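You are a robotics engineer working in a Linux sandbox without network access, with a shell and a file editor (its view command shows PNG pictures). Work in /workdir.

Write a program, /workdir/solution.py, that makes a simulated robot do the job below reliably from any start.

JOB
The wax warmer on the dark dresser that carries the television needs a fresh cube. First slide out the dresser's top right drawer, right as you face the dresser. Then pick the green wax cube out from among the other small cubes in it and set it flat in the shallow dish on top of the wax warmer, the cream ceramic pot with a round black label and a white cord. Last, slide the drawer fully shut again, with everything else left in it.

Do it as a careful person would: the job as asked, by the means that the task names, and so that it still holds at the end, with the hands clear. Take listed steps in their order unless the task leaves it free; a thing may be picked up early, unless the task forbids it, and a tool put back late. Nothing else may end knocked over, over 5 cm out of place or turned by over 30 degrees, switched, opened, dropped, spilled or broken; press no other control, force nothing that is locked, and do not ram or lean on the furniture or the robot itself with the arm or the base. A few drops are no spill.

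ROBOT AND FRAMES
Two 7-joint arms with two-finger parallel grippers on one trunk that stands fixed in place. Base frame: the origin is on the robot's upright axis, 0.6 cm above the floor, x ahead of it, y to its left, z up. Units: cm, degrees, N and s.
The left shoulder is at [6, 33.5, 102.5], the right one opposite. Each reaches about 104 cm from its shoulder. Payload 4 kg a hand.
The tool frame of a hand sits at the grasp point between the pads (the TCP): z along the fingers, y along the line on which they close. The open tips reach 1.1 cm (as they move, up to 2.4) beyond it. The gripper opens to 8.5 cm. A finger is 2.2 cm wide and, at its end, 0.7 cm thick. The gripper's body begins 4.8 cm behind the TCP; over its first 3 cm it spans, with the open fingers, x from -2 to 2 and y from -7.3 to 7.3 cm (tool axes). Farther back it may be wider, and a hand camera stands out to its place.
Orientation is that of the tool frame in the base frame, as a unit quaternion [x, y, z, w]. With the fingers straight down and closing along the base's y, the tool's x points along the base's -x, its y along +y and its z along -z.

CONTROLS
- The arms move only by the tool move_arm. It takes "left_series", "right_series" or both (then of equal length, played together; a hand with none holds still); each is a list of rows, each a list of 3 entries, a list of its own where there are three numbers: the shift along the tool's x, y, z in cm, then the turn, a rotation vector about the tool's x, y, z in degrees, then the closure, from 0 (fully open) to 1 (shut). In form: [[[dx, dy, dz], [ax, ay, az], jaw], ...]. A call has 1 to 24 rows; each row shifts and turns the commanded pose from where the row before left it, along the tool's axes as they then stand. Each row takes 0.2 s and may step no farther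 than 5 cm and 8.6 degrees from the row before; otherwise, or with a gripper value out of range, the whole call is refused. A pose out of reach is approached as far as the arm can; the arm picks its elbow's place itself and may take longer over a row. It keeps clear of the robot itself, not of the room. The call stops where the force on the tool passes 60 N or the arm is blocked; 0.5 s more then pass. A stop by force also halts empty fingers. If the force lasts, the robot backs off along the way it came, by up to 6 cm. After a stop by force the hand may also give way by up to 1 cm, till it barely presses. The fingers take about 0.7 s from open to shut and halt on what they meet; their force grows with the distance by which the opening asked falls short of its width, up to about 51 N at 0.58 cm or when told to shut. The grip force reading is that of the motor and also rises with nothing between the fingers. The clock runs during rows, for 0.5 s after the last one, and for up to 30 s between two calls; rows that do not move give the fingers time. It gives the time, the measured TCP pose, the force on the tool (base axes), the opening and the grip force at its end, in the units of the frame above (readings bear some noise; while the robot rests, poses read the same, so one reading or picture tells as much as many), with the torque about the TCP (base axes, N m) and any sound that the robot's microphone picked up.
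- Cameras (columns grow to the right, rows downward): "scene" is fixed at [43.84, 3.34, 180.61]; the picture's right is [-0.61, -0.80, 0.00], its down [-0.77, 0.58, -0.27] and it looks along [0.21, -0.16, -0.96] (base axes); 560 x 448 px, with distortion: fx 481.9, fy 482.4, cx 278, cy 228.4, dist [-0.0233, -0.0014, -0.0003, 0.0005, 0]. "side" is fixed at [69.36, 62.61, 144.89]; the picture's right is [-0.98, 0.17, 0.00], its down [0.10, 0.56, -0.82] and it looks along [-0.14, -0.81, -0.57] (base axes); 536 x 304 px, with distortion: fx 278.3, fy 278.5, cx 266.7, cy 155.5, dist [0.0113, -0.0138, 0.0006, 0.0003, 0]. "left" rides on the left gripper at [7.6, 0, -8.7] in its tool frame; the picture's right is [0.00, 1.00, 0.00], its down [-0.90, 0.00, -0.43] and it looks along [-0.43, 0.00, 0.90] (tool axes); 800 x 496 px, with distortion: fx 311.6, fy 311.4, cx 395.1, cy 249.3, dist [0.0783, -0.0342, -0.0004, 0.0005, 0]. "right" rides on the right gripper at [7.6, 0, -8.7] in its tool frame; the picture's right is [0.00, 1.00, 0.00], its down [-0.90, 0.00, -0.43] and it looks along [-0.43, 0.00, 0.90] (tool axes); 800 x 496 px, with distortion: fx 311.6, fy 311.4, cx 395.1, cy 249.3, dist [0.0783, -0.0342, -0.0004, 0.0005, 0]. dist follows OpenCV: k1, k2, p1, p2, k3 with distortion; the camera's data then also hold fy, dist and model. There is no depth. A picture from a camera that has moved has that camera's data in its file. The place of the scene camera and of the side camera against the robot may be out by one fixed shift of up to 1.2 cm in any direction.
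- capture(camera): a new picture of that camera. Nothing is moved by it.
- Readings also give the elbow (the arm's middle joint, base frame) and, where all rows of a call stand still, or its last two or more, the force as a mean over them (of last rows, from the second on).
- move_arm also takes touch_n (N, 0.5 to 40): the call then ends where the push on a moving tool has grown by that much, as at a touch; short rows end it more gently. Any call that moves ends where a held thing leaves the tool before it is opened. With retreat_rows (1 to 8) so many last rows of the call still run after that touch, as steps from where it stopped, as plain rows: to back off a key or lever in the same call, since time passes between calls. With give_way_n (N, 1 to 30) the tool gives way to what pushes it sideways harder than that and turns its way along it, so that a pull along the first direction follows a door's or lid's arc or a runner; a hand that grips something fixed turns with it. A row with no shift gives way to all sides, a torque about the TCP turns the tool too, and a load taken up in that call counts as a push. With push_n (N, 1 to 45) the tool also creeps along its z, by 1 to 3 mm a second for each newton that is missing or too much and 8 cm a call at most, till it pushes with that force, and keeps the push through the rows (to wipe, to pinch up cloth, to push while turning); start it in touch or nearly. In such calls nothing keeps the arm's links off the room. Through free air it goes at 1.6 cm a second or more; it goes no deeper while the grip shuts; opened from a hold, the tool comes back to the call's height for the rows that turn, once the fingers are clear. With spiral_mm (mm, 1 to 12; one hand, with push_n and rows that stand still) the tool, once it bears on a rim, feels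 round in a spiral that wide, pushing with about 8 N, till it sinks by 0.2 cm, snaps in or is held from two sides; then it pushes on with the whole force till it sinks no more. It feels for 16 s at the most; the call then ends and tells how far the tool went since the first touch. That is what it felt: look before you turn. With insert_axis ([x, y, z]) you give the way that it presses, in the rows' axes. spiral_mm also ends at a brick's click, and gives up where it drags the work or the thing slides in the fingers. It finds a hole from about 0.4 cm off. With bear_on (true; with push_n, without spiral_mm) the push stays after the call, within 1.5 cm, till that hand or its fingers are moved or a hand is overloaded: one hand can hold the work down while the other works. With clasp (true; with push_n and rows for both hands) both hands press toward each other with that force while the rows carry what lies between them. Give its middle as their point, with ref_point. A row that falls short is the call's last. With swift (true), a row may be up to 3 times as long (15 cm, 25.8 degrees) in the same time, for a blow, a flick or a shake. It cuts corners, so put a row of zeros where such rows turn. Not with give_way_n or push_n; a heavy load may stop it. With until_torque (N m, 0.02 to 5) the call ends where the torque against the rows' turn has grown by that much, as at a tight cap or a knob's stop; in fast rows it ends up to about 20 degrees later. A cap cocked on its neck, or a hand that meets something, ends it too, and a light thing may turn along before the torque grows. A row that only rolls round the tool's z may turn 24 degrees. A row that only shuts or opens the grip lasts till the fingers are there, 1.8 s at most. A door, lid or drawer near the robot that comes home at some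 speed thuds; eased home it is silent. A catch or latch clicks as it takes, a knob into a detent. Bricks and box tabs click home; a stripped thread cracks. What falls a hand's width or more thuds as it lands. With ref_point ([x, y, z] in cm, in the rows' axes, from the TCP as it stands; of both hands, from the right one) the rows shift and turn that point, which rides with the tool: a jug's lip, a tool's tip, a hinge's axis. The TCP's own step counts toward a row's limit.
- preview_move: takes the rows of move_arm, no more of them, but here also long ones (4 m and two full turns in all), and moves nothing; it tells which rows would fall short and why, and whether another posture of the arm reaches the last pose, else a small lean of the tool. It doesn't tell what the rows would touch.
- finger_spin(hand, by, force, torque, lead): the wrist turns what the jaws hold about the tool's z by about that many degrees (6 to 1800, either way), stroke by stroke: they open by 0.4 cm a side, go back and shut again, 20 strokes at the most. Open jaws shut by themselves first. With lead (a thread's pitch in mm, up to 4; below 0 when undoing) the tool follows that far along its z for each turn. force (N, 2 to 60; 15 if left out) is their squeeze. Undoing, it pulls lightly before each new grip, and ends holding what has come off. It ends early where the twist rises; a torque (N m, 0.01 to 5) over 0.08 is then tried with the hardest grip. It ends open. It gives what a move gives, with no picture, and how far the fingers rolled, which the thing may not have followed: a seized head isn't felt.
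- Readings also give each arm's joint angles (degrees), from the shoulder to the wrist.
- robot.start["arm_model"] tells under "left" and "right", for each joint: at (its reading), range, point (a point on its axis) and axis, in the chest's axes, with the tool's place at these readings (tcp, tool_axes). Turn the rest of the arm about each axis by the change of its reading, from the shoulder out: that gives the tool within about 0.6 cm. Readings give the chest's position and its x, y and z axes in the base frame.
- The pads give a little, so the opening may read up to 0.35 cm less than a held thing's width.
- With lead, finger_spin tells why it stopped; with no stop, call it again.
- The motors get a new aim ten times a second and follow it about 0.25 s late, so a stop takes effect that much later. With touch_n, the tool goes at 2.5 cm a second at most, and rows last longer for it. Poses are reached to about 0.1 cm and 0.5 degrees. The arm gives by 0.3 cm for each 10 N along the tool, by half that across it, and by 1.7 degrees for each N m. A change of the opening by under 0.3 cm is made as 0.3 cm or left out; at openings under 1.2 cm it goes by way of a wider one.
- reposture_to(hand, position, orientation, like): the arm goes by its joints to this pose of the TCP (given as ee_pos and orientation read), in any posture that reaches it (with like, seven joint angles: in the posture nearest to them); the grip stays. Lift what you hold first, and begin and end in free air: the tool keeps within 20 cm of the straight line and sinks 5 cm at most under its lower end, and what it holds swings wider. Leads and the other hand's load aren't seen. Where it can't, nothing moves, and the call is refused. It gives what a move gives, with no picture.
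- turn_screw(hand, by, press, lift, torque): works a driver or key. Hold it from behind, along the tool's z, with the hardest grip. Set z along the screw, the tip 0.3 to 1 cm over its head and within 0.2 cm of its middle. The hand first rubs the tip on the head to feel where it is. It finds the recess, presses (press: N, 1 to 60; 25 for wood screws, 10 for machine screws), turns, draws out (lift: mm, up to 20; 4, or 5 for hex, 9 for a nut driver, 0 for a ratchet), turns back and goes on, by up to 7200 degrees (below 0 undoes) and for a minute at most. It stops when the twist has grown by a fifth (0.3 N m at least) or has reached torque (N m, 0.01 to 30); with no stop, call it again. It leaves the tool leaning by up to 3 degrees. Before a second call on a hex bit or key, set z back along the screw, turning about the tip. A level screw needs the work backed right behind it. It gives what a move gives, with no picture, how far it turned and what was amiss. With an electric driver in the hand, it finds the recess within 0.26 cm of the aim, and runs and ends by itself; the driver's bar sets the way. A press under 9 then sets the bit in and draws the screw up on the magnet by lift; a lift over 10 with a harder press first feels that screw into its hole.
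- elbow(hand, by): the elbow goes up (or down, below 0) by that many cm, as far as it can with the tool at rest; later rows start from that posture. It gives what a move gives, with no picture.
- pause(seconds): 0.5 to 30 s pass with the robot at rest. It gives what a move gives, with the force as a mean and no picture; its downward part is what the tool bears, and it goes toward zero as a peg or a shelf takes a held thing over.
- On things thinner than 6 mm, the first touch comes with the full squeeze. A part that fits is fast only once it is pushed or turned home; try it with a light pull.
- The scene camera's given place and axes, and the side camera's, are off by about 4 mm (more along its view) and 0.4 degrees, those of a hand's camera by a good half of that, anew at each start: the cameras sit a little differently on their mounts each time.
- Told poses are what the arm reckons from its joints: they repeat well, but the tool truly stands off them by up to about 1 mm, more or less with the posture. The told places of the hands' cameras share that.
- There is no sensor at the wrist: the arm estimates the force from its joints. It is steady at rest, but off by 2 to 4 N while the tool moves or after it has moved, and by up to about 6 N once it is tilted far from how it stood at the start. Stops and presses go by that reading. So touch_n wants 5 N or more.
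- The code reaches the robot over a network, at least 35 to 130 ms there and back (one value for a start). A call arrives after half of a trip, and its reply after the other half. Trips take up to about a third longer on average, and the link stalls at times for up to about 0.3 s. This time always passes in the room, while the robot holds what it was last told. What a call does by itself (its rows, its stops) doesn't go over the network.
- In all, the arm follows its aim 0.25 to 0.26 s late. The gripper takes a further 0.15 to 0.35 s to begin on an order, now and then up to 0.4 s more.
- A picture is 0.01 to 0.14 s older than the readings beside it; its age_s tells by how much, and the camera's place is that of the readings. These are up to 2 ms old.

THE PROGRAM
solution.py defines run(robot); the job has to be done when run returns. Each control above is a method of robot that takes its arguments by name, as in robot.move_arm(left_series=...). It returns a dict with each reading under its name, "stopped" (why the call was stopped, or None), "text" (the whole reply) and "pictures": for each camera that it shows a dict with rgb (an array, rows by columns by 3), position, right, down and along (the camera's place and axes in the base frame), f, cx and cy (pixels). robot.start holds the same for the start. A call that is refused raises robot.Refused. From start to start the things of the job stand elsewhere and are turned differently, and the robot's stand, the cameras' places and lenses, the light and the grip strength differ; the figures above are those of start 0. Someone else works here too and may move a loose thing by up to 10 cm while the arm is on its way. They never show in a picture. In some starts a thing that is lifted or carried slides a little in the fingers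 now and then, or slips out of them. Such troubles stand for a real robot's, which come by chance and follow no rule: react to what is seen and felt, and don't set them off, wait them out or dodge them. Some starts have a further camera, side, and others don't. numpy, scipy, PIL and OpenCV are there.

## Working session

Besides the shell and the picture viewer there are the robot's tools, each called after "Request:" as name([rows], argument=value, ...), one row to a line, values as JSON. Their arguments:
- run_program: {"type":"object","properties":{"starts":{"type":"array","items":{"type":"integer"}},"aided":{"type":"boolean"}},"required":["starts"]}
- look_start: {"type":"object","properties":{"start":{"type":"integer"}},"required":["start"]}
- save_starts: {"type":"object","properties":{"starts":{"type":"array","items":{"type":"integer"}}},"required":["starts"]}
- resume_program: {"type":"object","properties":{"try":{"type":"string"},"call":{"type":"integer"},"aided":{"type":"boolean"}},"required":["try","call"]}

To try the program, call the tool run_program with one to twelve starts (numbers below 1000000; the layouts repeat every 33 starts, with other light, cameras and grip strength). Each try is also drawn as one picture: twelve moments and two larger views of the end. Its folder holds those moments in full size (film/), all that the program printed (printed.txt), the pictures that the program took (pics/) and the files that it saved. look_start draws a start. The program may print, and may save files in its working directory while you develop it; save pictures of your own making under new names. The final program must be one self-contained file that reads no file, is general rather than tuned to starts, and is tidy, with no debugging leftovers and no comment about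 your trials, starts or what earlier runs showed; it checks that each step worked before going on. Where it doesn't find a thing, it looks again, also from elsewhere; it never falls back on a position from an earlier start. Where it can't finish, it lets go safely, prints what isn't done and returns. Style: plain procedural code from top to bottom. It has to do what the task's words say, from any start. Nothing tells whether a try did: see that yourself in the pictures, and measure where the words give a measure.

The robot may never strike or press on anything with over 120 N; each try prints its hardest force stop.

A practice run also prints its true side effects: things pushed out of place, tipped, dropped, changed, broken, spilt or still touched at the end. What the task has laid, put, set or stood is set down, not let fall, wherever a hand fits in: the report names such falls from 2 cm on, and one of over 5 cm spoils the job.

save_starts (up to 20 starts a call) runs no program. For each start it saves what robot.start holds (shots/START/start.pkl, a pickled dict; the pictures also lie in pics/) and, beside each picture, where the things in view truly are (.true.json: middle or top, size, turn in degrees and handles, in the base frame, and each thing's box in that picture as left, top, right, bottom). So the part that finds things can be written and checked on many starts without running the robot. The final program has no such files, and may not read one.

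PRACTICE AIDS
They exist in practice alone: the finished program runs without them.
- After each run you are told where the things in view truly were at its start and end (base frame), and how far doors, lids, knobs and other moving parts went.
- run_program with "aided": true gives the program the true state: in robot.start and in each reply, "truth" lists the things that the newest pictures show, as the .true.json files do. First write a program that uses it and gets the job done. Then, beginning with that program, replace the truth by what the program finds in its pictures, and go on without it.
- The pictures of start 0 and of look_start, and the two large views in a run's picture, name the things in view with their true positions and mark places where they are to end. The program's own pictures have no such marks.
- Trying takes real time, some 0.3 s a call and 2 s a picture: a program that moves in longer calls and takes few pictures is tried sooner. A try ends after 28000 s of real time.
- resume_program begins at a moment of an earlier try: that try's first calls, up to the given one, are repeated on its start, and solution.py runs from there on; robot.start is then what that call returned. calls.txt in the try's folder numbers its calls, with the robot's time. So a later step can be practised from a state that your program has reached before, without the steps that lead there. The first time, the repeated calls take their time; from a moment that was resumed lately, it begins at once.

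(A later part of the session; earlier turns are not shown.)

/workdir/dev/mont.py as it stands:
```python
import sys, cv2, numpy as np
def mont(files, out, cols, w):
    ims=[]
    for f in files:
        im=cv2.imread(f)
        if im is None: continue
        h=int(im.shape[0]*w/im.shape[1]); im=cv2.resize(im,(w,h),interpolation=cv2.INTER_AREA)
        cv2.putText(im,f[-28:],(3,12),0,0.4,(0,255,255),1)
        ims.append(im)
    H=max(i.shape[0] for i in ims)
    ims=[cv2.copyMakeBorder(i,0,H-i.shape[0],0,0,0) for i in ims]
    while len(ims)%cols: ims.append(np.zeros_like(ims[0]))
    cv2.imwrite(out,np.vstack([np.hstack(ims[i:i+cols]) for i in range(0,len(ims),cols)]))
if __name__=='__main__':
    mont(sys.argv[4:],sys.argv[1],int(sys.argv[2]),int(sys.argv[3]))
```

View /workdir/dev/m1.png

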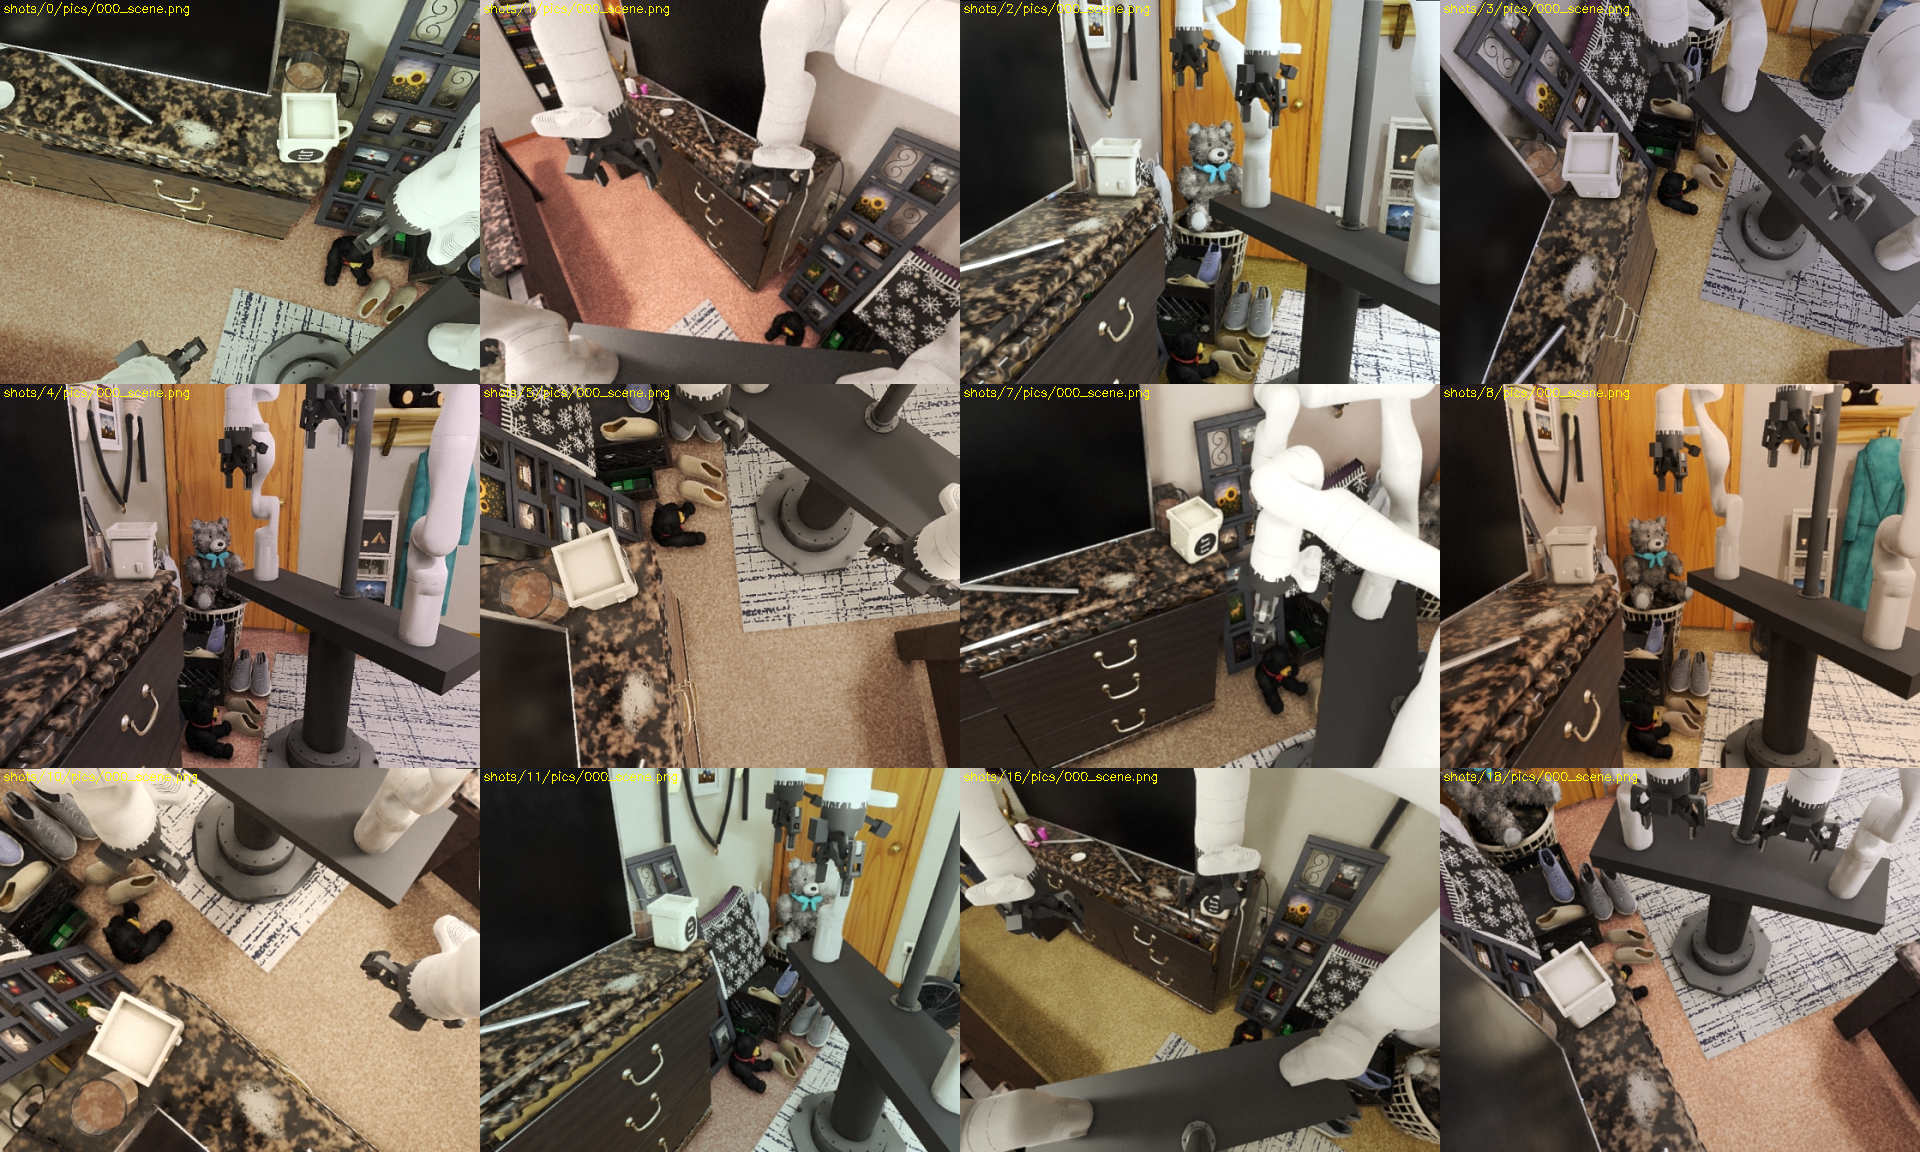

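View /workdir/dev/m2.png

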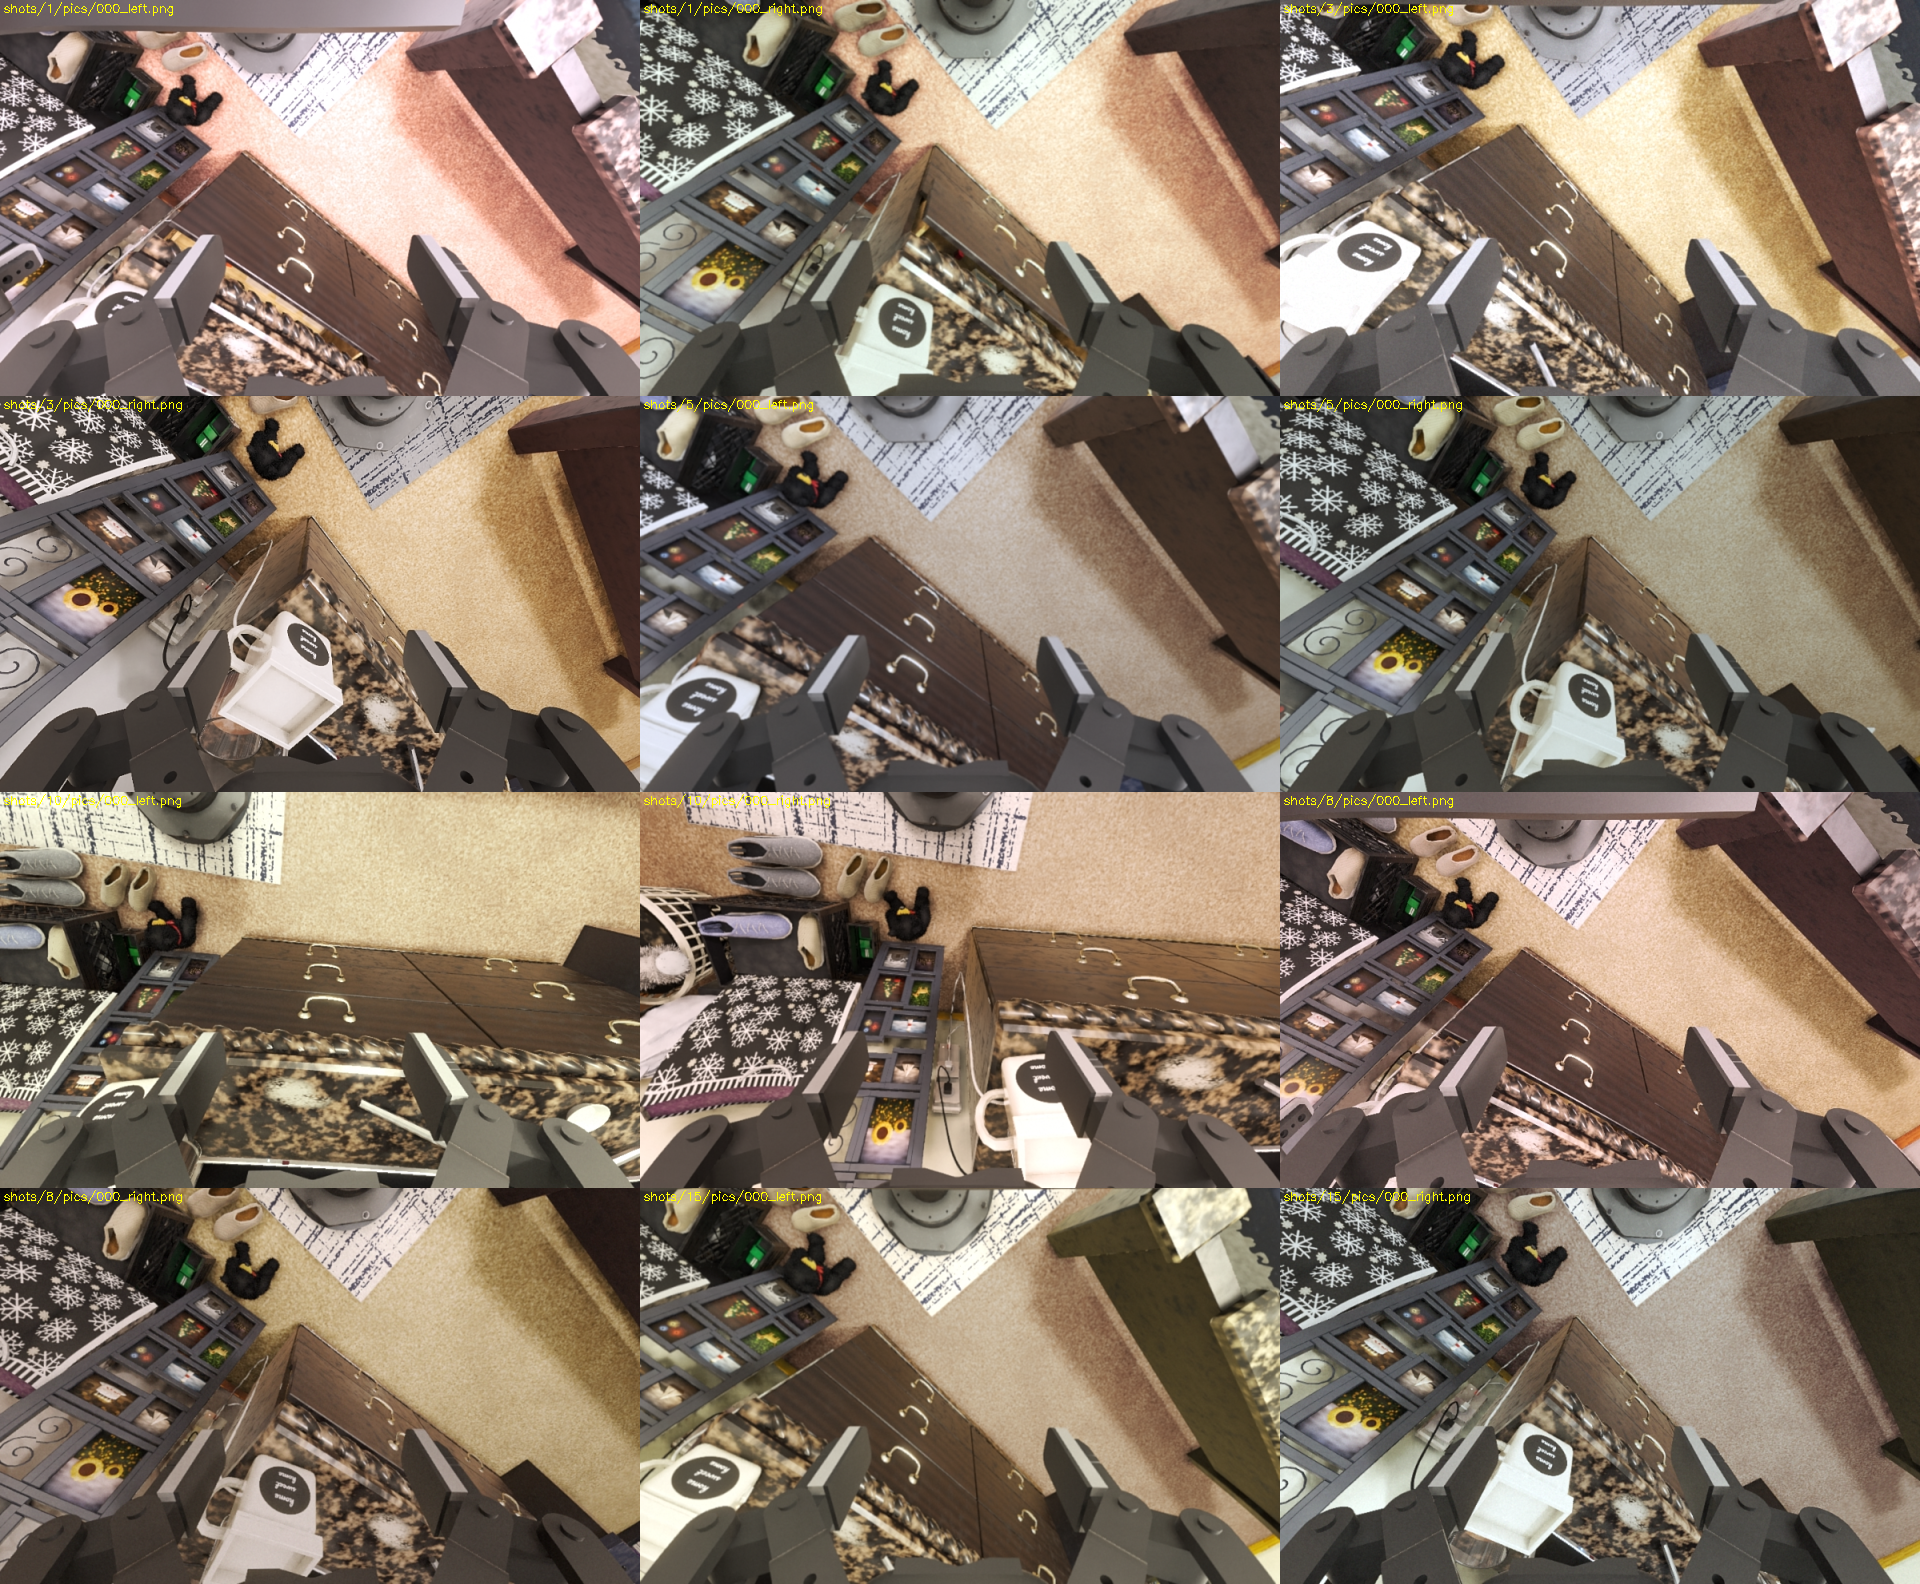

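```bash
cd /workdir; cat > dev/summ2.py <<'E'
import pickle, json, glob, numpy as np, os
np.set_printoptions(precision=1,suppress=True)
for s in sorted(int(d) for d in os.listdir('shots')):
    T={}
    for f in glob.glob(f'shots/{s}/pics/*.true.json'):
        for t in json.load(open(f))['things']: T[t['name']]=t
    d=T.get('top right dresser drawer'); c=T.get('wax cube'); w=T.get('wax warmer'); di=T.get('wax warmer dish')
    n=np.array(d['axis']); n/=np.linalg.norm(n); r=np.cross(-n,[0,0,1]); H=np.array(d['handles'][0]); H0=H-n*d['now']
    f=lambda p,o=H0: np.array([(np.array(p)-o)@r,(np.array(p)-o)@n,(np.array(p)-o)[2]])
    ang=np.degrees(np.arctan2(n[1],n[0]))
    print(s,'dish',f(di['top']),'yaw %.0f'%((di['yaw']-ang+360)%360),'robot',f([0,0,0]),'centre',f(d['centre'],H),'cube',c and (f(c['centre'],H), round((c['yaw']-ang)%90)), 'tv',f(T['television power button']['centre']) if 'television power button' in T else '', [ (k,f(T[k]['centre']),T[k].get('size')) for k in T if k not in ('top right dresser drawer','wax cube','wax warmer','wax warmer dish','wax warmer switch','television power button')])
E
python3 dev/summ2.py
```

```text
0 dish [ 30.8 -11.1  34.5] yaw 101 robot [ 59.2  55.9 -66. ] centre [ -0.  -16.6  -0.6] cube (array([ 21.6, -10.8,  -6.2]), 39) tv [ 21.8 -20.1  33.5] []
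1 dish [ 30.8 -11.1  34.6] yaw 102 robot [ 64.9  49.7 -67. ] centre [ -0.  -16.6  -0.6] cube None tv  []
2 dish [ 30.8 -11.   34.5] yaw 102 robot [ 58.9  49.1 -67.3] centre [  0.1 -16.6  -0.6] cube (array([ 21.1, -20.2,  -6.2]), 32) tv [ 21.9 -20.   33.5] [('jar candle', array([ 28.3, -23.9,  27.8]), [10.1, 10.1, 10.8])]
3 dish [ 30.8 -11.1  34.6] yaw 102 robot [ 59.2  47.5 -67.3] centre [  0.  -16.6  -0.6] cube None tv [ 21.9 -20.2  33.5] [('jar candle', array([ 28.3, -24.2,  27.9]), [9.9, 9.9, 10.8])]
4 dish [ 30.8 -11.   34.6] yaw 101 robot [ 60.8  48.6 -66.7] centre [ -0.  -16.7  -0.6] cube (array([ 27. , -18.6,  -6.1]), 80) tv  []
5 dish [ 30.7 -11.   34.6] yaw 102 robot [ 62.2  56.2 -66.8] centre [  0.1 -16.6  -0.6] cube None tv  []
6 dish [ 30.8 -11.   34.6] yaw 102 robot [ 55.4  50.5 -66.6] centre [  0.  -16.6  -0.6] cube None tv  []
7 dish [ 30.7 -11.1  34.5] yaw 102 robot [ 58.1  50.3 -65.6] centre [ -0.  -16.5  -0.6] cube None tv [ 21.7 -20.1  33.5] [('jar candle', array([ 28.2, -24.1,  28.1]), [9.8, 9.8, 11.4])]
8 dish [ 30.8 -11.   34.5] yaw 102 robot [ 60.   56.  -65.6] centre [ -0.  -16.5  -0.6] cube None tv  [('jar candle', array([ 28.3, -24. ,  28. ]), [10.3, 10.3, 11.1])]
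9 dish [ 30.7 -11.1  34.5] yaw 102 robot [ 56.8  52.7 -66.9] centre [  0.  -16.6  -0.6] cube None tv  [('jar candle', array([ 28.3, -24. ,  27.9]), [10.0, 10.0, 10.9])]
10 dish [ 30.7 -11.2  34.5] yaw 102 robot [ 56.3  56.5 -66. ] centre [  0.  -16.6  -0.6] cube None tv [ 21.8 -20.2  33.5] [('jar candle', array([ 28.1, -24.2,  28. ]), [9.6, 9.6, 11.1])]
11 dish [ 30.8 -11.   34.6] yaw 101 robot [ 57.5  52.  -67.3] centre [  0.  -16.5  -0.6] cube None tv  []
12 dish [ 30.7 -11.4  34.5] yaw 103 robot [ 60.9  56.3 -65.8] centre [ -0.1 -16.6  -0.6] cube None tv  []
13 dish [ 30.8 -10.9  34.5] yaw 102 robot [ 58.4  50.3 -67.4] centre [  0.  -16.6  -0.7] cube None tv  []
14 dish [ 30.8 -11.   34.6] yaw 102 robot [ 60.4  48.4 -66.3] centre [ -0.  -16.5  -0.6] cube None tv  [('jar candle', array([ 28.3, -24.1,  28.2]), [9.9, 9.9, 11.5])]
15 dish [ 30.7 -11.2  34.5] yaw 103 robot [ 56.8  55.7 -65.8] centre [ -0.1 -16.6  -0.7] cube None tv [ 21.7 -20.2  33.5] []
16 dish [ 30.7 -11.1  34.5] yaw 102 robot [ 59.2  51.3 -66.6] centre [ -0.  -16.6  -0.6] cube None tv  []
17 dish [ 30.7 -11.2  34.6] yaw 102 robot [ 58.9  47.5 -67.2] centre [ -0.1 -16.6  -0.6] cube (array([ 24. , -12.3,  -6.1]), 3) tv  []
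18 dish [ 30.7 -11.2  34.6] yaw 102 robot [ 64.1  51.  -66.2] centre [ -0.  -16.6  -0.6] cube None tv  []
19 dish [ 30.7 -11.2  34.6] yaw 102 robot [ 61.3  48.  -67.4] centre [ -0.  -16.5  -0.6] cube None tv  []
20 dish [ 30.8 -10.9  34.6] yaw 101 robot [ 63.1  49.8 -66.9] centre [  0.1 -16.5  -0.6] cube (array([ 10.3, -17.5,  -6. ]), 12) tv  [('jar candle', array([ 28.4, -23.9,  28.1]), [10.3, 10.3, 11.3])]
21 dish [ 30.7 -11.1  34.6] yaw 102 robot [ 62.1  48.8 -67.3] centre [ -0.  -16.6  -0.6] cube (array([ 27.6, -15.7,  -6.1]), 57) tv  []
22 dish [ 30.8 -11.1  34.5] yaw 102 robot [ 59.8  52.8 -66.3] centre [  0.1 -16.6  -0.6] cube (array([ 27.8, -21. ,  -6.2]), 80) tv  [('jar candle', array([ 28.3, -24.2,  28. ]), [10.3, 10.3, 11.3])]
23 dish [ 30.8 -11.2  34.5] yaw 102 robot [ 61.4  53.8 -66.5] centre [ -0.  -16.6  -0.6] cube None tv  []
24 dish [ 30.6 -11.4  34.6] yaw 102 robot [ 63.1  48.9 -67.5] centre [ -0.1 -16.7  -0.6] cube None tv  []
25 dish [ 30.9 -11.   34.6] yaw 102 robot [ 60.3  49.7 -65.8] centre [  0.1 -16.6  -0.6] cube (array([ 16.3, -21.9,  -6.2]), 81) tv  []
```

Request:
look_start(start=10)

```text
time_s: 0.0
left_ee_pos: [40.6, 47.89, 112.41]
left_orientation: [0.0, 1.0, 0.0, 0.0]
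left_force: [0.0, 0.0, 0.0]
left_moment: [0.0, 0.0, 0.0]
left_grip_width: 8.53
left_finger_force: 0.0
left_joint angles: [11.7, 9.5, 43.2, 83.9, -6.5, 89.1, -148.9]
left_elbow: [13.28, 32.21, 143.9]
right_ee_pos: [45.54, 6.36, 112.43]
right_orientation: [0.0, 1.0, 0.0, 0.0]
right_force: [0.0, 0.0, 0.0]
right_moment: [0.0, 0.0, 0.0]
right_grip_width: 8.53
right_finger_force: 0.0
right_joint angles: [45.2, 36.7, 1.4, 40.1, -0.9, 103.2, 135.7]
right_elbow: [24.11, -15.51, 136.22]
chest position: [0.01, -0.0, 102.48]
chest axes: [[1.0, 0.0, 0.0], [0.0, 1.0, 0.0], [0.0, 0.0, 1.0]]
pictures: runs/003_start10/pics/000_scene.png, runs/003_start10/pics/000_right.png, runs/003_start10/pics/000_left.png, runs/003_start10/pics/000_side.png
```

View /workdir/runs/003_start10/pics/000_side.png

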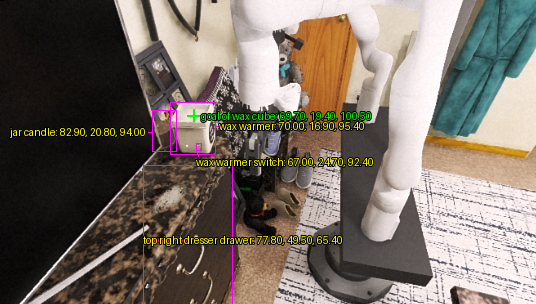

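```bash
cd /workdir; python3 - <<'E'
import cv2, numpy as np
a=cv2.imread('shots/11/pics/000_scene.png')[250:448,100:300]
b=cv2.imread('shots/8/pics/000_scene.png')[250:448,50:250]
c=cv2.imread('shots/10/pics/000_left.png')[170:368,310:510]
d=cv2.imread('shots/7/pics/000_scene.png')[250:448,80:280]
im=np.hstack([a,b,c,d]); cv2.imwrite('dev/m1.png',cv2.resize(im,None,fx=2.4,fy=2.4,interpolation=cv2.INTER_CUBIC))
E
```

```text
(no output)
```

View /workdir/dev/m1.png

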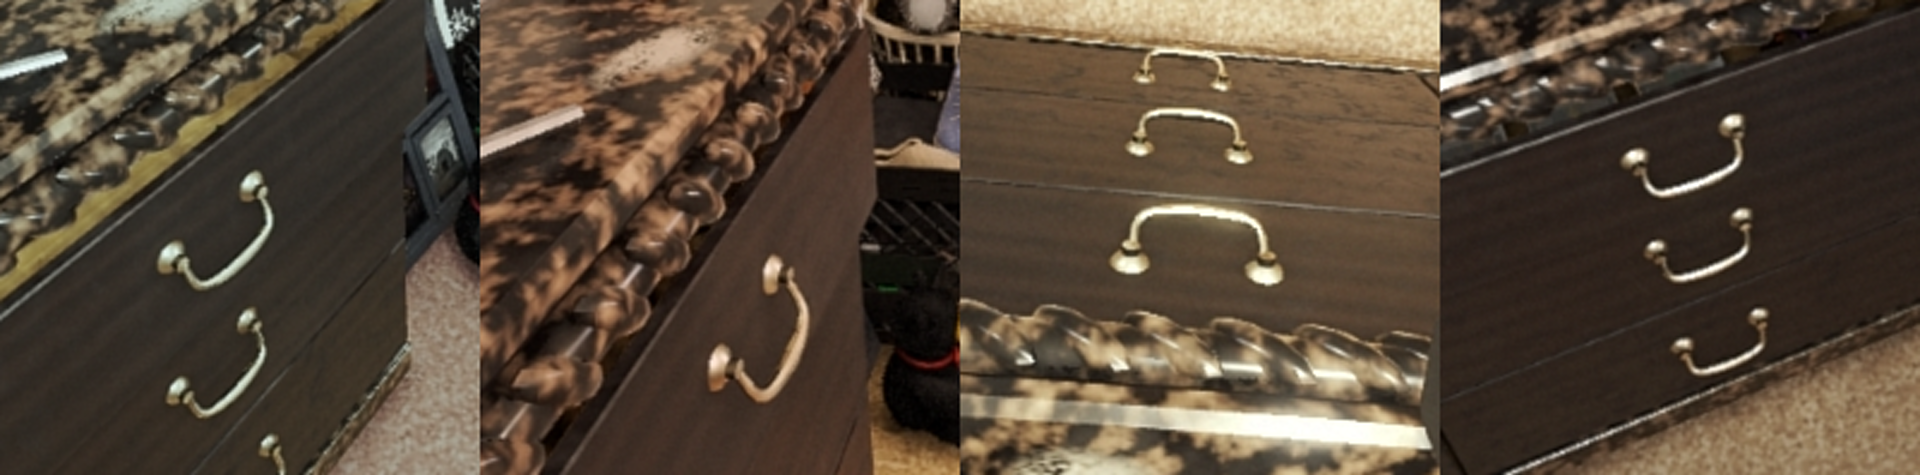

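```bash
cd /workdir; cat > dev/lib0.py <<'E'
import pickle
import numpy as np
import cv2
from scipy.spatial.transform import Rotation as Rot
np.set_printoptions(precision=2, suppress=True, linewidth=200)
UP = np.array([0., 0., 1.])
S = {}
def unit(v):
    v = np.asarray(v, float); return v / np.linalg.norm(v)
def note(r):
    S['r'] = r
    return r
def pose(hand):
    r = S['r']
    return np.array(r[hand + '_ee_pos'], float), Rot.from_quat(r[hand + '_orientation']).as_matrix()
def frame(z, x):
    z = unit(z); x = unit(np.asarray(x, float) - z * np.dot(x, z))
    return np.column_stack([x, np.cross(z, x), z])
def rows_to(p0, R0, p1, R1, jaw, step=4.0, turn=7.0):
    rv = Rot.from_matrix(R0.T @ R1).as_rotvec()
    k = max(1, int(np.ceil(max(np.linalg.norm(p1 - p0) / step, np.degrees(np.linalg.norm(rv)) / turn))))
    rows = []
    for i in range(k):
        R = R0 @ Rot.from_rotvec(rv * i / k).as_matrix()
        rows.append([(R.T @ (p1 - p0) / k).tolist(), np.degrees(rv / k).tolist(), jaw])
    return rows
def go(robot, hand, p, R=None, jaw=0.0, step=4.0, turn=7.0, **kw):
    p0, R0 = pose(hand)
    if R is None: R = R0
    rows = rows_to(p0, R0, np.asarray(p, float), R, jaw, step, turn)
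    for i in range(0, len(rows), 24):
        r = note(robot.move_arm(**{hand + '_series': rows[i:i + 24]}, **kw))
        if r['stopped']: break
    p2, R2 = pose(hand)
    print(hand, 'at', p2, 'err', p2 - p, '%.1f' % np.degrees(Rot.from_matrix(R2.T @ R).magnitude()), 'F', r[hand + '_force'], 'w', r[hand + '_grip_width'], 'J', r[hand + '_joint angles'], r['stopped'], list(r.get('pictures', {})))
    return r
def jaws(robot, hand, jaw):
    r = note(robot.move_arm(**{hand + '_series': [[[0, 0, 0], [0, 0, 0], jaw]]}))
    print('jaws', r[hand + '_grip_width'], r[hand + '_finger_force'], r[hand + '_force'])
    return r
def snap(robot, cam, name):
    r = robot.capture(camera=cam)
    pickle.dump(r, open(name + '.pkl', 'wb'))
    return r
def thing(r, name):
    T = r['truth']
    if isinstance(T, dict): T = T.get('things', T)
    for t in T:
        if t['name'] == name: return t
E
cat dev/lib0.py > solution.py; cat >> solution.py <<'E'
def run(robot):
    note(robot.start)
    print(robot.start['truth'])
    d = thing(robot.start, 'top right dresser drawer')
    H = np.array(d['handles'][0]); n = unit(d['axis']); r_ = np.cross(-n, UP)
    pit = np.radians(45)
    z = -n * np.cos(pit) - UP * np.sin(pit)
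    R = frame(z, r_)
    r = go(robot, 'left', H + n * 30 + UP * 35, frame(z - UP, r_ + n))
    print(r['text'])
    print({k: type(v) for k, v in r.items()})
    go(robot, 'left', H + n * 20 + UP * 15, R)
    c = snap(robot, 'left', 'a'); print(c['text'], list(c))
    pit = np.radians(20)
    z = -n * np.cos(pit) - UP * np.sin(pit)
    R = frame(z, r_)
    go(robot, 'left', H - z * 10, R)
    snap(robot, 'left', 'b')
    go(robot, 'left', H - z * 4, R)
    snap(robot, 'left', 'c')
    snap(robot, 'scene', 'd')
    snap(robot, 'side', 'e')
    go(robot, 'left', H - z * 4 + UP * 8 + r_ * 4, R)
    snap(robot, 'left', 'f')
    go(robot, 'left', H - z * 4 - UP * 6 + r_ * 4, R)
    snap(robot, 'left', 'g')
E
```

```text
(no output)
```

Request:
run_program(starts=[0], aided=true)

```text
start 0: the program ran to its end; ended at 10 s after 13 calls; force stops 0; side effects: none; picture: runs/004_start0/film.png
truly, at the start (base frame, cm): top right dresser drawer middle [89.6, -13.7, 65.4], slid to 3.83 (shut 0.0, open 28.9); wax cube middle [69.4, -23.4, 59.8], turned -100.0 degrees; wax warmer dish top [65.1, -32.4, 100.5], turned -128.0 degrees; wax warmer middle [63.6, -34.3, 95.4], turned -128.0 degrees; wax warmer switch middle [67.0, -26.7, 92.4], turned to -12.0 degrees (shut -12.0, open 12.0); television power button middle [77.8, -33.5, 99.5], slid to -0.0 (shut 0.0, open 0.2)
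truly, at the end (base frame, cm): top right dresser drawer middle [89.6, -13.7, 65.4], slid to 3.83 (shut 0.0, open 28.9); wax cube middle [69.4, -23.4, 59.8], turned -100.0 degrees; wax warmer dish top [65.1, -32.4, 100.5], turned -128.0 degrees; middle right dresser drawer middle [92.0, -16.6, 41.3], slid to 0.0 (shut 0.0, open 28.9); cased model car middle [107.1, 0.8, 61.2], turned -140.0 degrees; wax warmer middle [63.6, -34.3, 95.4], turned -128.0 degrees; wax warmer switch middle [67.0, -26.7, 92.4], turned to -12.0 degrees (shut -12.0, open 12.0); television power button middle [77.8, -33.5, 99.5], slid to -0.0 (shut 0.0, open 0.2)
truly, parts that move: top right dresser drawer slides from 0 (shut) to 289 (open) mm: 38.3 at the start, 38.3 to 38.3 on the way, 38.3 at the end; wax warmer switch turns from -12 (shut) to 12 (open) degrees: -12 at the start, -12 to -12 on the way, -12 at the end; television power button slides from 0 (shut) to 2 (open) mm: -0 at the start, -0 to -0 on the way, -0 at the end; middle right dresser drawer slides from 0 (shut) to 289 (open) mm: 0 at the start, 0 to 0 on the way, 0 at the end
open': [0.0, 0.2]}]
left at [ 59.32  21.77 100.98] err [ 0.02  0.07 -0.02] 0.1 F [-0.6, -0.1, -0.6] w 8.52 J [-16.9, 26.2, -29.5, 87.8, -2.7, 52.0, 175.4] None []
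time_s: 1.9
left_ee_pos: [59.32, 21.77, 100.98]
left_orientation: [0.018, 0.981, -0.146, 0.129]
left_force: [-0.6, -0.1, -0.6]
left_moment: [0.07, -0.07, 0.03]
left_grip_width: 8.52
left_finger_force: 0.0
left_joint angles: [-16.9, 26.2, -29.5, 87.8, -2.7, 52.0, 175.4]
left_elbow: [23.31, 38.89, 140.39]
right_ee_pos: [39.37, -23.56, 115.86]
right_orientation: [0.0, 1.0, 0.001, -0.001]
right_force: [-0.2, 0.0, -0.3]
right_moment: [0.02, -0.01, -0.07]
right_grip_width: 8.52
right_finger_force: 0.0
right_joint angles: [-41.2, 15.3, -75.3, 79.6, 14.8, 96.2, 148.1]
right_elbow: [13.3, -40.71, 143.21]
left joints allow a turn about the tool's z of: [50.0, -360.0]
chest position: [0.01, 0.0, 102.48]
chest axes: [[1.0, 0.0, 0.0], [0.0, 1.0, 0.0], [0.0, 0.0, 1.0]]
{'stopped': <class 'NoneType'>, 'text': <class 'str'>, 'time_s': <class 'float'>, 'left_ee_pos': <class 'list'>, 'left_orientation': <class 'list'>, 'left_force': <class 'list'>, 'left_moment': <class 'list'>, 'left_grip_width': <class 'float'>, 'left_finger_force': <class 'float'>, 'left_joint angles': <class 'list'>, 'left_elbow': <class 'list'>, 'right_ee_pos': <class 'list'>, 'right_orientation': <class 'list'>, 'right_force': <class 'list'>, 'right_moment': <class 'list'>, 'right_grip_width': <class 'float'>, 'right_finger_force': <class 'float'>, 'right_joint angles': <class 'list'>, 'right_elbow': <class 'list'>, "left joints allow a turn about the tool's z of": <class 'list'>, 'chest position': <class 'list'>, 'chest axes': <class 'list'>, 'truth': <class 'list'>, 'pictures': <class 'dict'>}
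left at [65.81 14.   81.08] err [ 0.01 -0.1   0.08] 0.3 F [0.6, -1.3, -0.8] w 8.52 J [-24.8, 58.3, -44.4, 103.5, -3.2, -1.4, 150.1] None []
taken ['stopped', 'text', 'taken', 'truth', 'pictures']
left at [72.69  6.18 69.33] err [-0.    0.14 -0.09] 0.5 F [2.0, -2.3, -0.3] w 8.52 J [-30.2, 105.6, -66.5, 87.7, 26.1, -14.4, 164.6] None []
left at [76.43  1.73 67.39] err [ 0.07 -0.03  0.02] 0.1 F [1.4, -2.9, -0.7] w 8.52 J [-21.7, 107.2, -67.8, 75.7, 38.0, -11.1, 150.3] None []
left at [73.3  -0.82 75.33] err [-0.02  0.02 -0.04] 0.1 F [-0.1, -2.0, -0.4] w 8.52 J [-18.2, 91.5, -58.1, 88.7, 27.0, -22.8, 144.1] None []
left at [73.3  -0.91 61.5 ] err [-0.02 -0.07  0.13] 0.2 F [1.6, -0.2, -1.1] w 8.52 J [-18.3, 111.8, -63.0, 74.3, 48.4, -18.0, 141.0] None []
```

```bash
cd /workdir; ls -R runs/004_start0; cat runs/004_start0/calls.txt | cut -c1-200; python3 dev/mont.py dev/m1.png 2 800 $(ls runs/004_start0/pics/*.png | tail -7)
```

```text
runs/004_start0:
a.pkl
b.pkl
c.pkl
calls.txt
d.pkl
e.pkl
f.pkl
film
film.png
g.pkl
pics
printed.txt
solution.py

runs/004_start0/film:
00_0s.png
01_0s.png
02_6s.png
03_6s.png
04_6s.png
05_6s.png
06_7s.png
07_7s.png
08_7s.png
09_7s.png
10_10s.png
11_10s.png

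runs/004_start0/pics:
000_left.json
000_left.png
000_right.json
000_right.png
000_scene.json
000_scene.png
000_side.json
000_side.png
003_left.json
003_left.png
006_left.json
006_left.png
008_left.json
008_left.png
009_scene.json
009_scene.png
010_side.json
010_side.png
012_left.json
012_left.png
014_left.json
014_left.png
1 1.9 s move_arm
2 3.9 s move_arm
3 4.0 s capture
4 5.5 s move_arm
5 5.6 s capture
6 6.6 s move_arm
7 6.6 s capture
8 6.7 s capture
9 6.8 s capture
10 8.0 s move_arm
11 8.0 s capture
12 9.4 s move_arm
13 9.5 s capture
```

View /workdir/dev/m1.png

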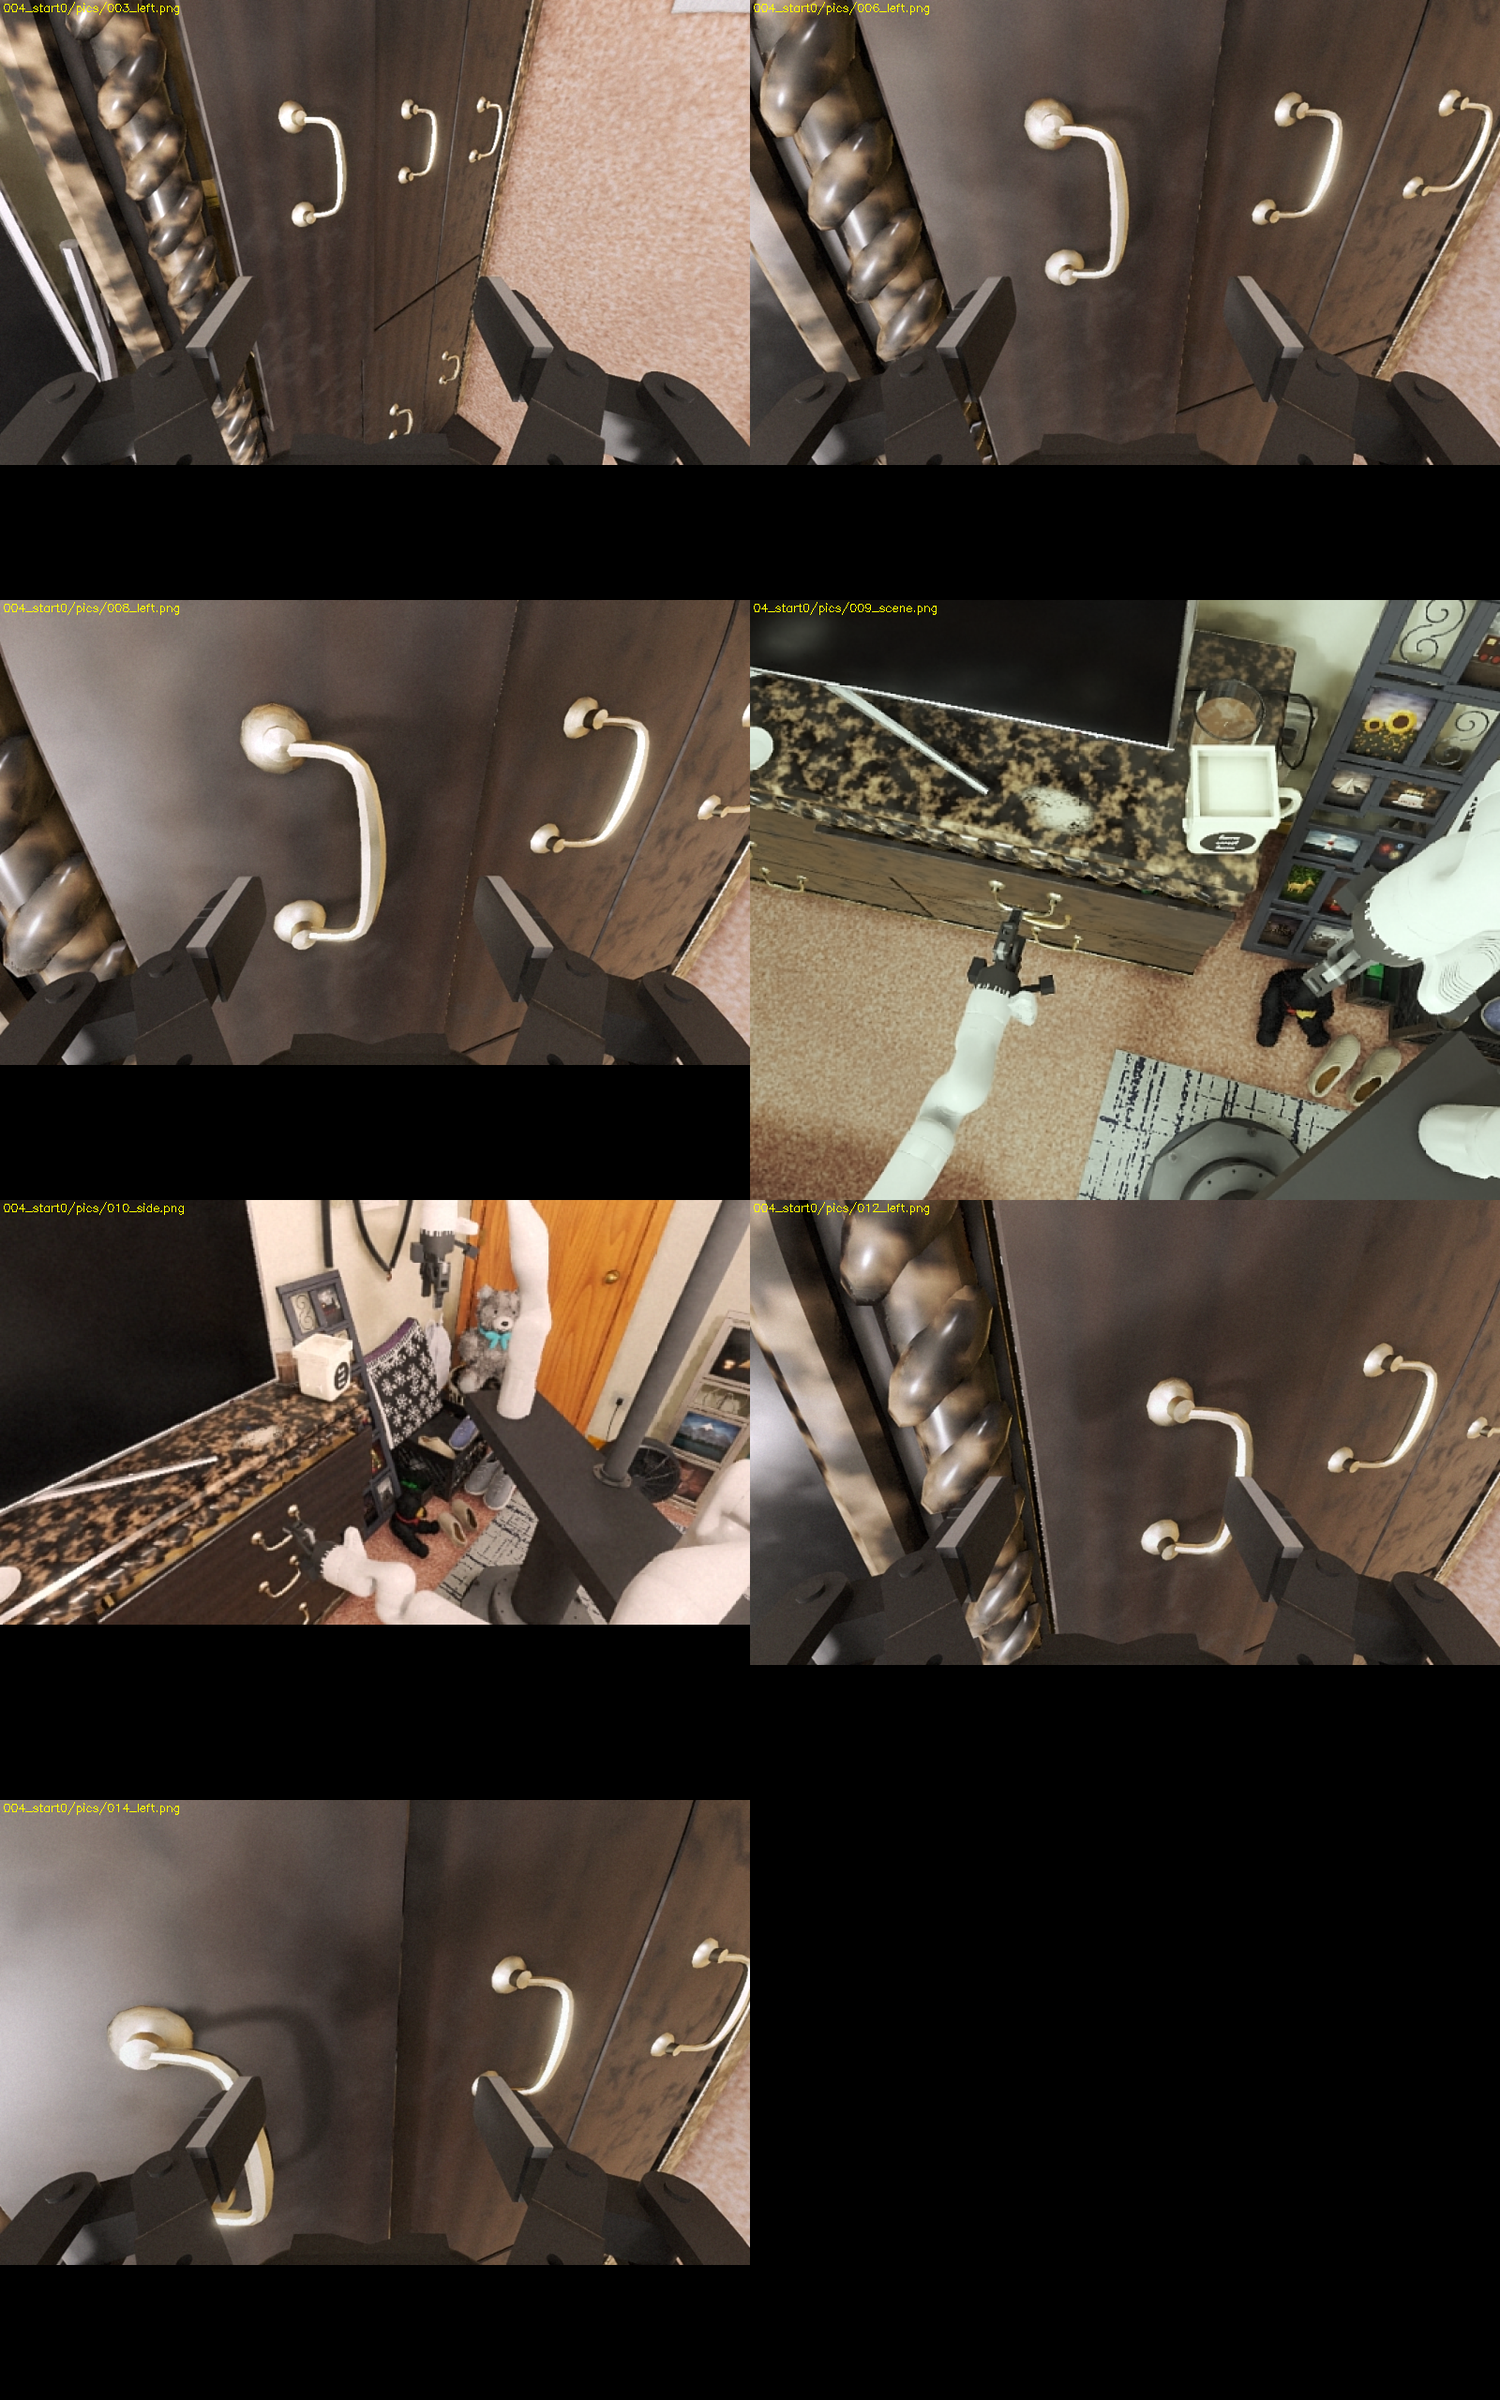

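```bash
cd /workdir; cat > dev/geo.py <<'E'
import pickle, json, glob, numpy as np, cv2
np.set_printoptions(precision=2, suppress=True, linewidth=200)
UP=np.array([0.,0,1])
def unit(v):
    v=np.asarray(v,float); return v/np.linalg.norm(v)
def load(png):
    p=json.load(open(png[:-4]+'.json')); p={k:(np.array(v) if isinstance(v,list) else v) for k,v in p.items()}
    p['rgb']=cv2.imread(png)[:,:,::-1].copy(); return p
def KD(p):
    return np.array([[p['f'],0,p['cx']],[0,p.get('fy',p['f']),p['cy']],[0,0,1.]]), np.array(p.get('dist',[0]*5),float)
def axes(p): return np.array([p['right'],p['down'],p['along']],float)
def proj(p,X):
    X=np.asarray(X,float); c=(X-p['position'])@axes(p).T
    x=c[...,0]/c[...,2]; y=c[...,1]/c[...,2]; k1,k2,p1,p2,k3=p['dist']; r2=x*x+y*y; g=1+r2*(k1+r2*(k2+r2*k3))
    return np.stack([p['f']*(x*g+2*p1*x*y+p2*(r2+2*x*x))+p['cx'],p['fy']*(y*g+p1*(r2+2*y*y)+2*p2*x*y)+p['cy']],-1)
def ray(p,uv):
    K,D=KD(p); uv=np.asarray(uv,float); q=cv2.undistortPointsIter(uv.reshape(-1,1,2),K,D,None,None,(3,30,1e-8)).reshape(-1,2)
    d=np.c_[q,np.ones(len(q))]@axes(p); d/=np.linalg.norm(d,axis=1)[:,None]; return d.reshape(uv.shape[:-1]+(3,))
def tri(obs):
    A=np.zeros((3,3)); b=np.zeros(3)
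    for p,uv in obs:
        d=ray(p,uv); M=np.eye(3)-np.outer(d,d); A+=M; b+=M@p['position']
    X=np.linalg.solve(A,b); return X,[round(float(np.linalg.norm(proj(p,X)-uv)),1) for p,uv in obs]
def onz(p,uv,z):
    d=ray(p,uv); return p['position']+d*((z-p['position'][2])/d[...,2])[...,None]
def truth(s):
    T={}
    for f in glob.glob(f'/workdir/shots/{s}/pics/*.true.json'):
        for t in json.load(open(f))['things']: T[t['name']]=t
    return T
def dframe(s):
    d=truth(s)['top right dresser drawer']; n=unit(d['axis']); r=np.cross(-n,UP); H=np.array(d['handles'][0])
    return H-n*d['now'],np.array([r,n,UP]),d['now']
E
cat > dev/t1.py <<'E'
from geo import *
P={k:load(f'/workdir/runs/004_start0/pics/{k}_left.png') for k in ['003','006','008','012','014']}
H0,F,now=dframe(0); H=H0+F[1]*now
s=1600/1512
def c(k,x,y):
    ox,oy={'003':(0,0),'006':(800,0),'008':(0,640),'012':(800,1280),'014':(0,1920)}[k]
    return (P[k],np.array([x*s-ox,y*s-oy]))
for name,o in dict(rosR=[c('003',294,117),c('006',1057,125),c('008',277,744),c('012',1179,1413),c('014',151,2052)],
   rosL=[c('003',306,216),c('006',1073,269),c('008',301,932),c('012',1169,1552)],
   postR=[c('003',304,120),c('006',1068,132),c('008',291,752),c('012',1192,1421),c('014',141,2072)],
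   postL=[c('003',312,220),c('006',1079,278),c('008',302,946),c('012',1177,1561)],
   ros2R=[c('003',413,110),c('006',1299,110),c('008',587,723),c('012',1390,1371),c('014',513,1991)],
   ros2L=[c('003',409,177),c('006',1274,213),c('008',550,846),c('012',1352,1472)],
   ros3R=[c('003',487,105),c('006',1462,104),c('014',711,1969)],
   ).items():
    X,e=tri(o); print(name,F@(X-H),e)
# rectify at several depths
out=[]
for k in ['003','008','014']:
    r,z=np.meshgrid(np.arange(-8,8,.04),np.arange(7,-3,-.04))
    row=[]
    for dn in (0,):
        X=H+r[...,None]*F[0]+z[...,None]*UP+dn*F[1]
        uv=proj(P[k],X).astype(np.float32); im=cv2.remap(P[k]['rgb'],uv[...,0],uv[...,1],cv2.INTER_CUBIC)
        cv2.drawMarker(im,(200,175),(255,0,0),0,15); out.append(im)
cv2.imwrite('m1.png',np.hstack(out)[:,:,::-1])
E
cd dev; python3 t1.py
```

```text
rosR [ 5.61 -3.15  3.75] [0.6, 1.2, 1.3, 1.8, 0.4]
rosL [-5.3  -2.86  3.82] [0.6, 0.8, 1.1, 0.4]
postR [ 5.44 -1.65  3.51] [1.2, 4.1, 5.8, 4.2, 8.7]
postL [-5.53 -1.91  3.68] [0.5, 2.3, 4.3, 2.2]
ros2R [  5.54  -6.94 -20.54] [1.1, 2.3, 1.8, 1.4, 1.2]
ros2L [ -5.46  -7.02 -20.61] [1.0, 1.9, 1.1, 1.1]
ros3R [  5.42  -6.93 -46.14] [0.1, 1.7, 1.9]
```

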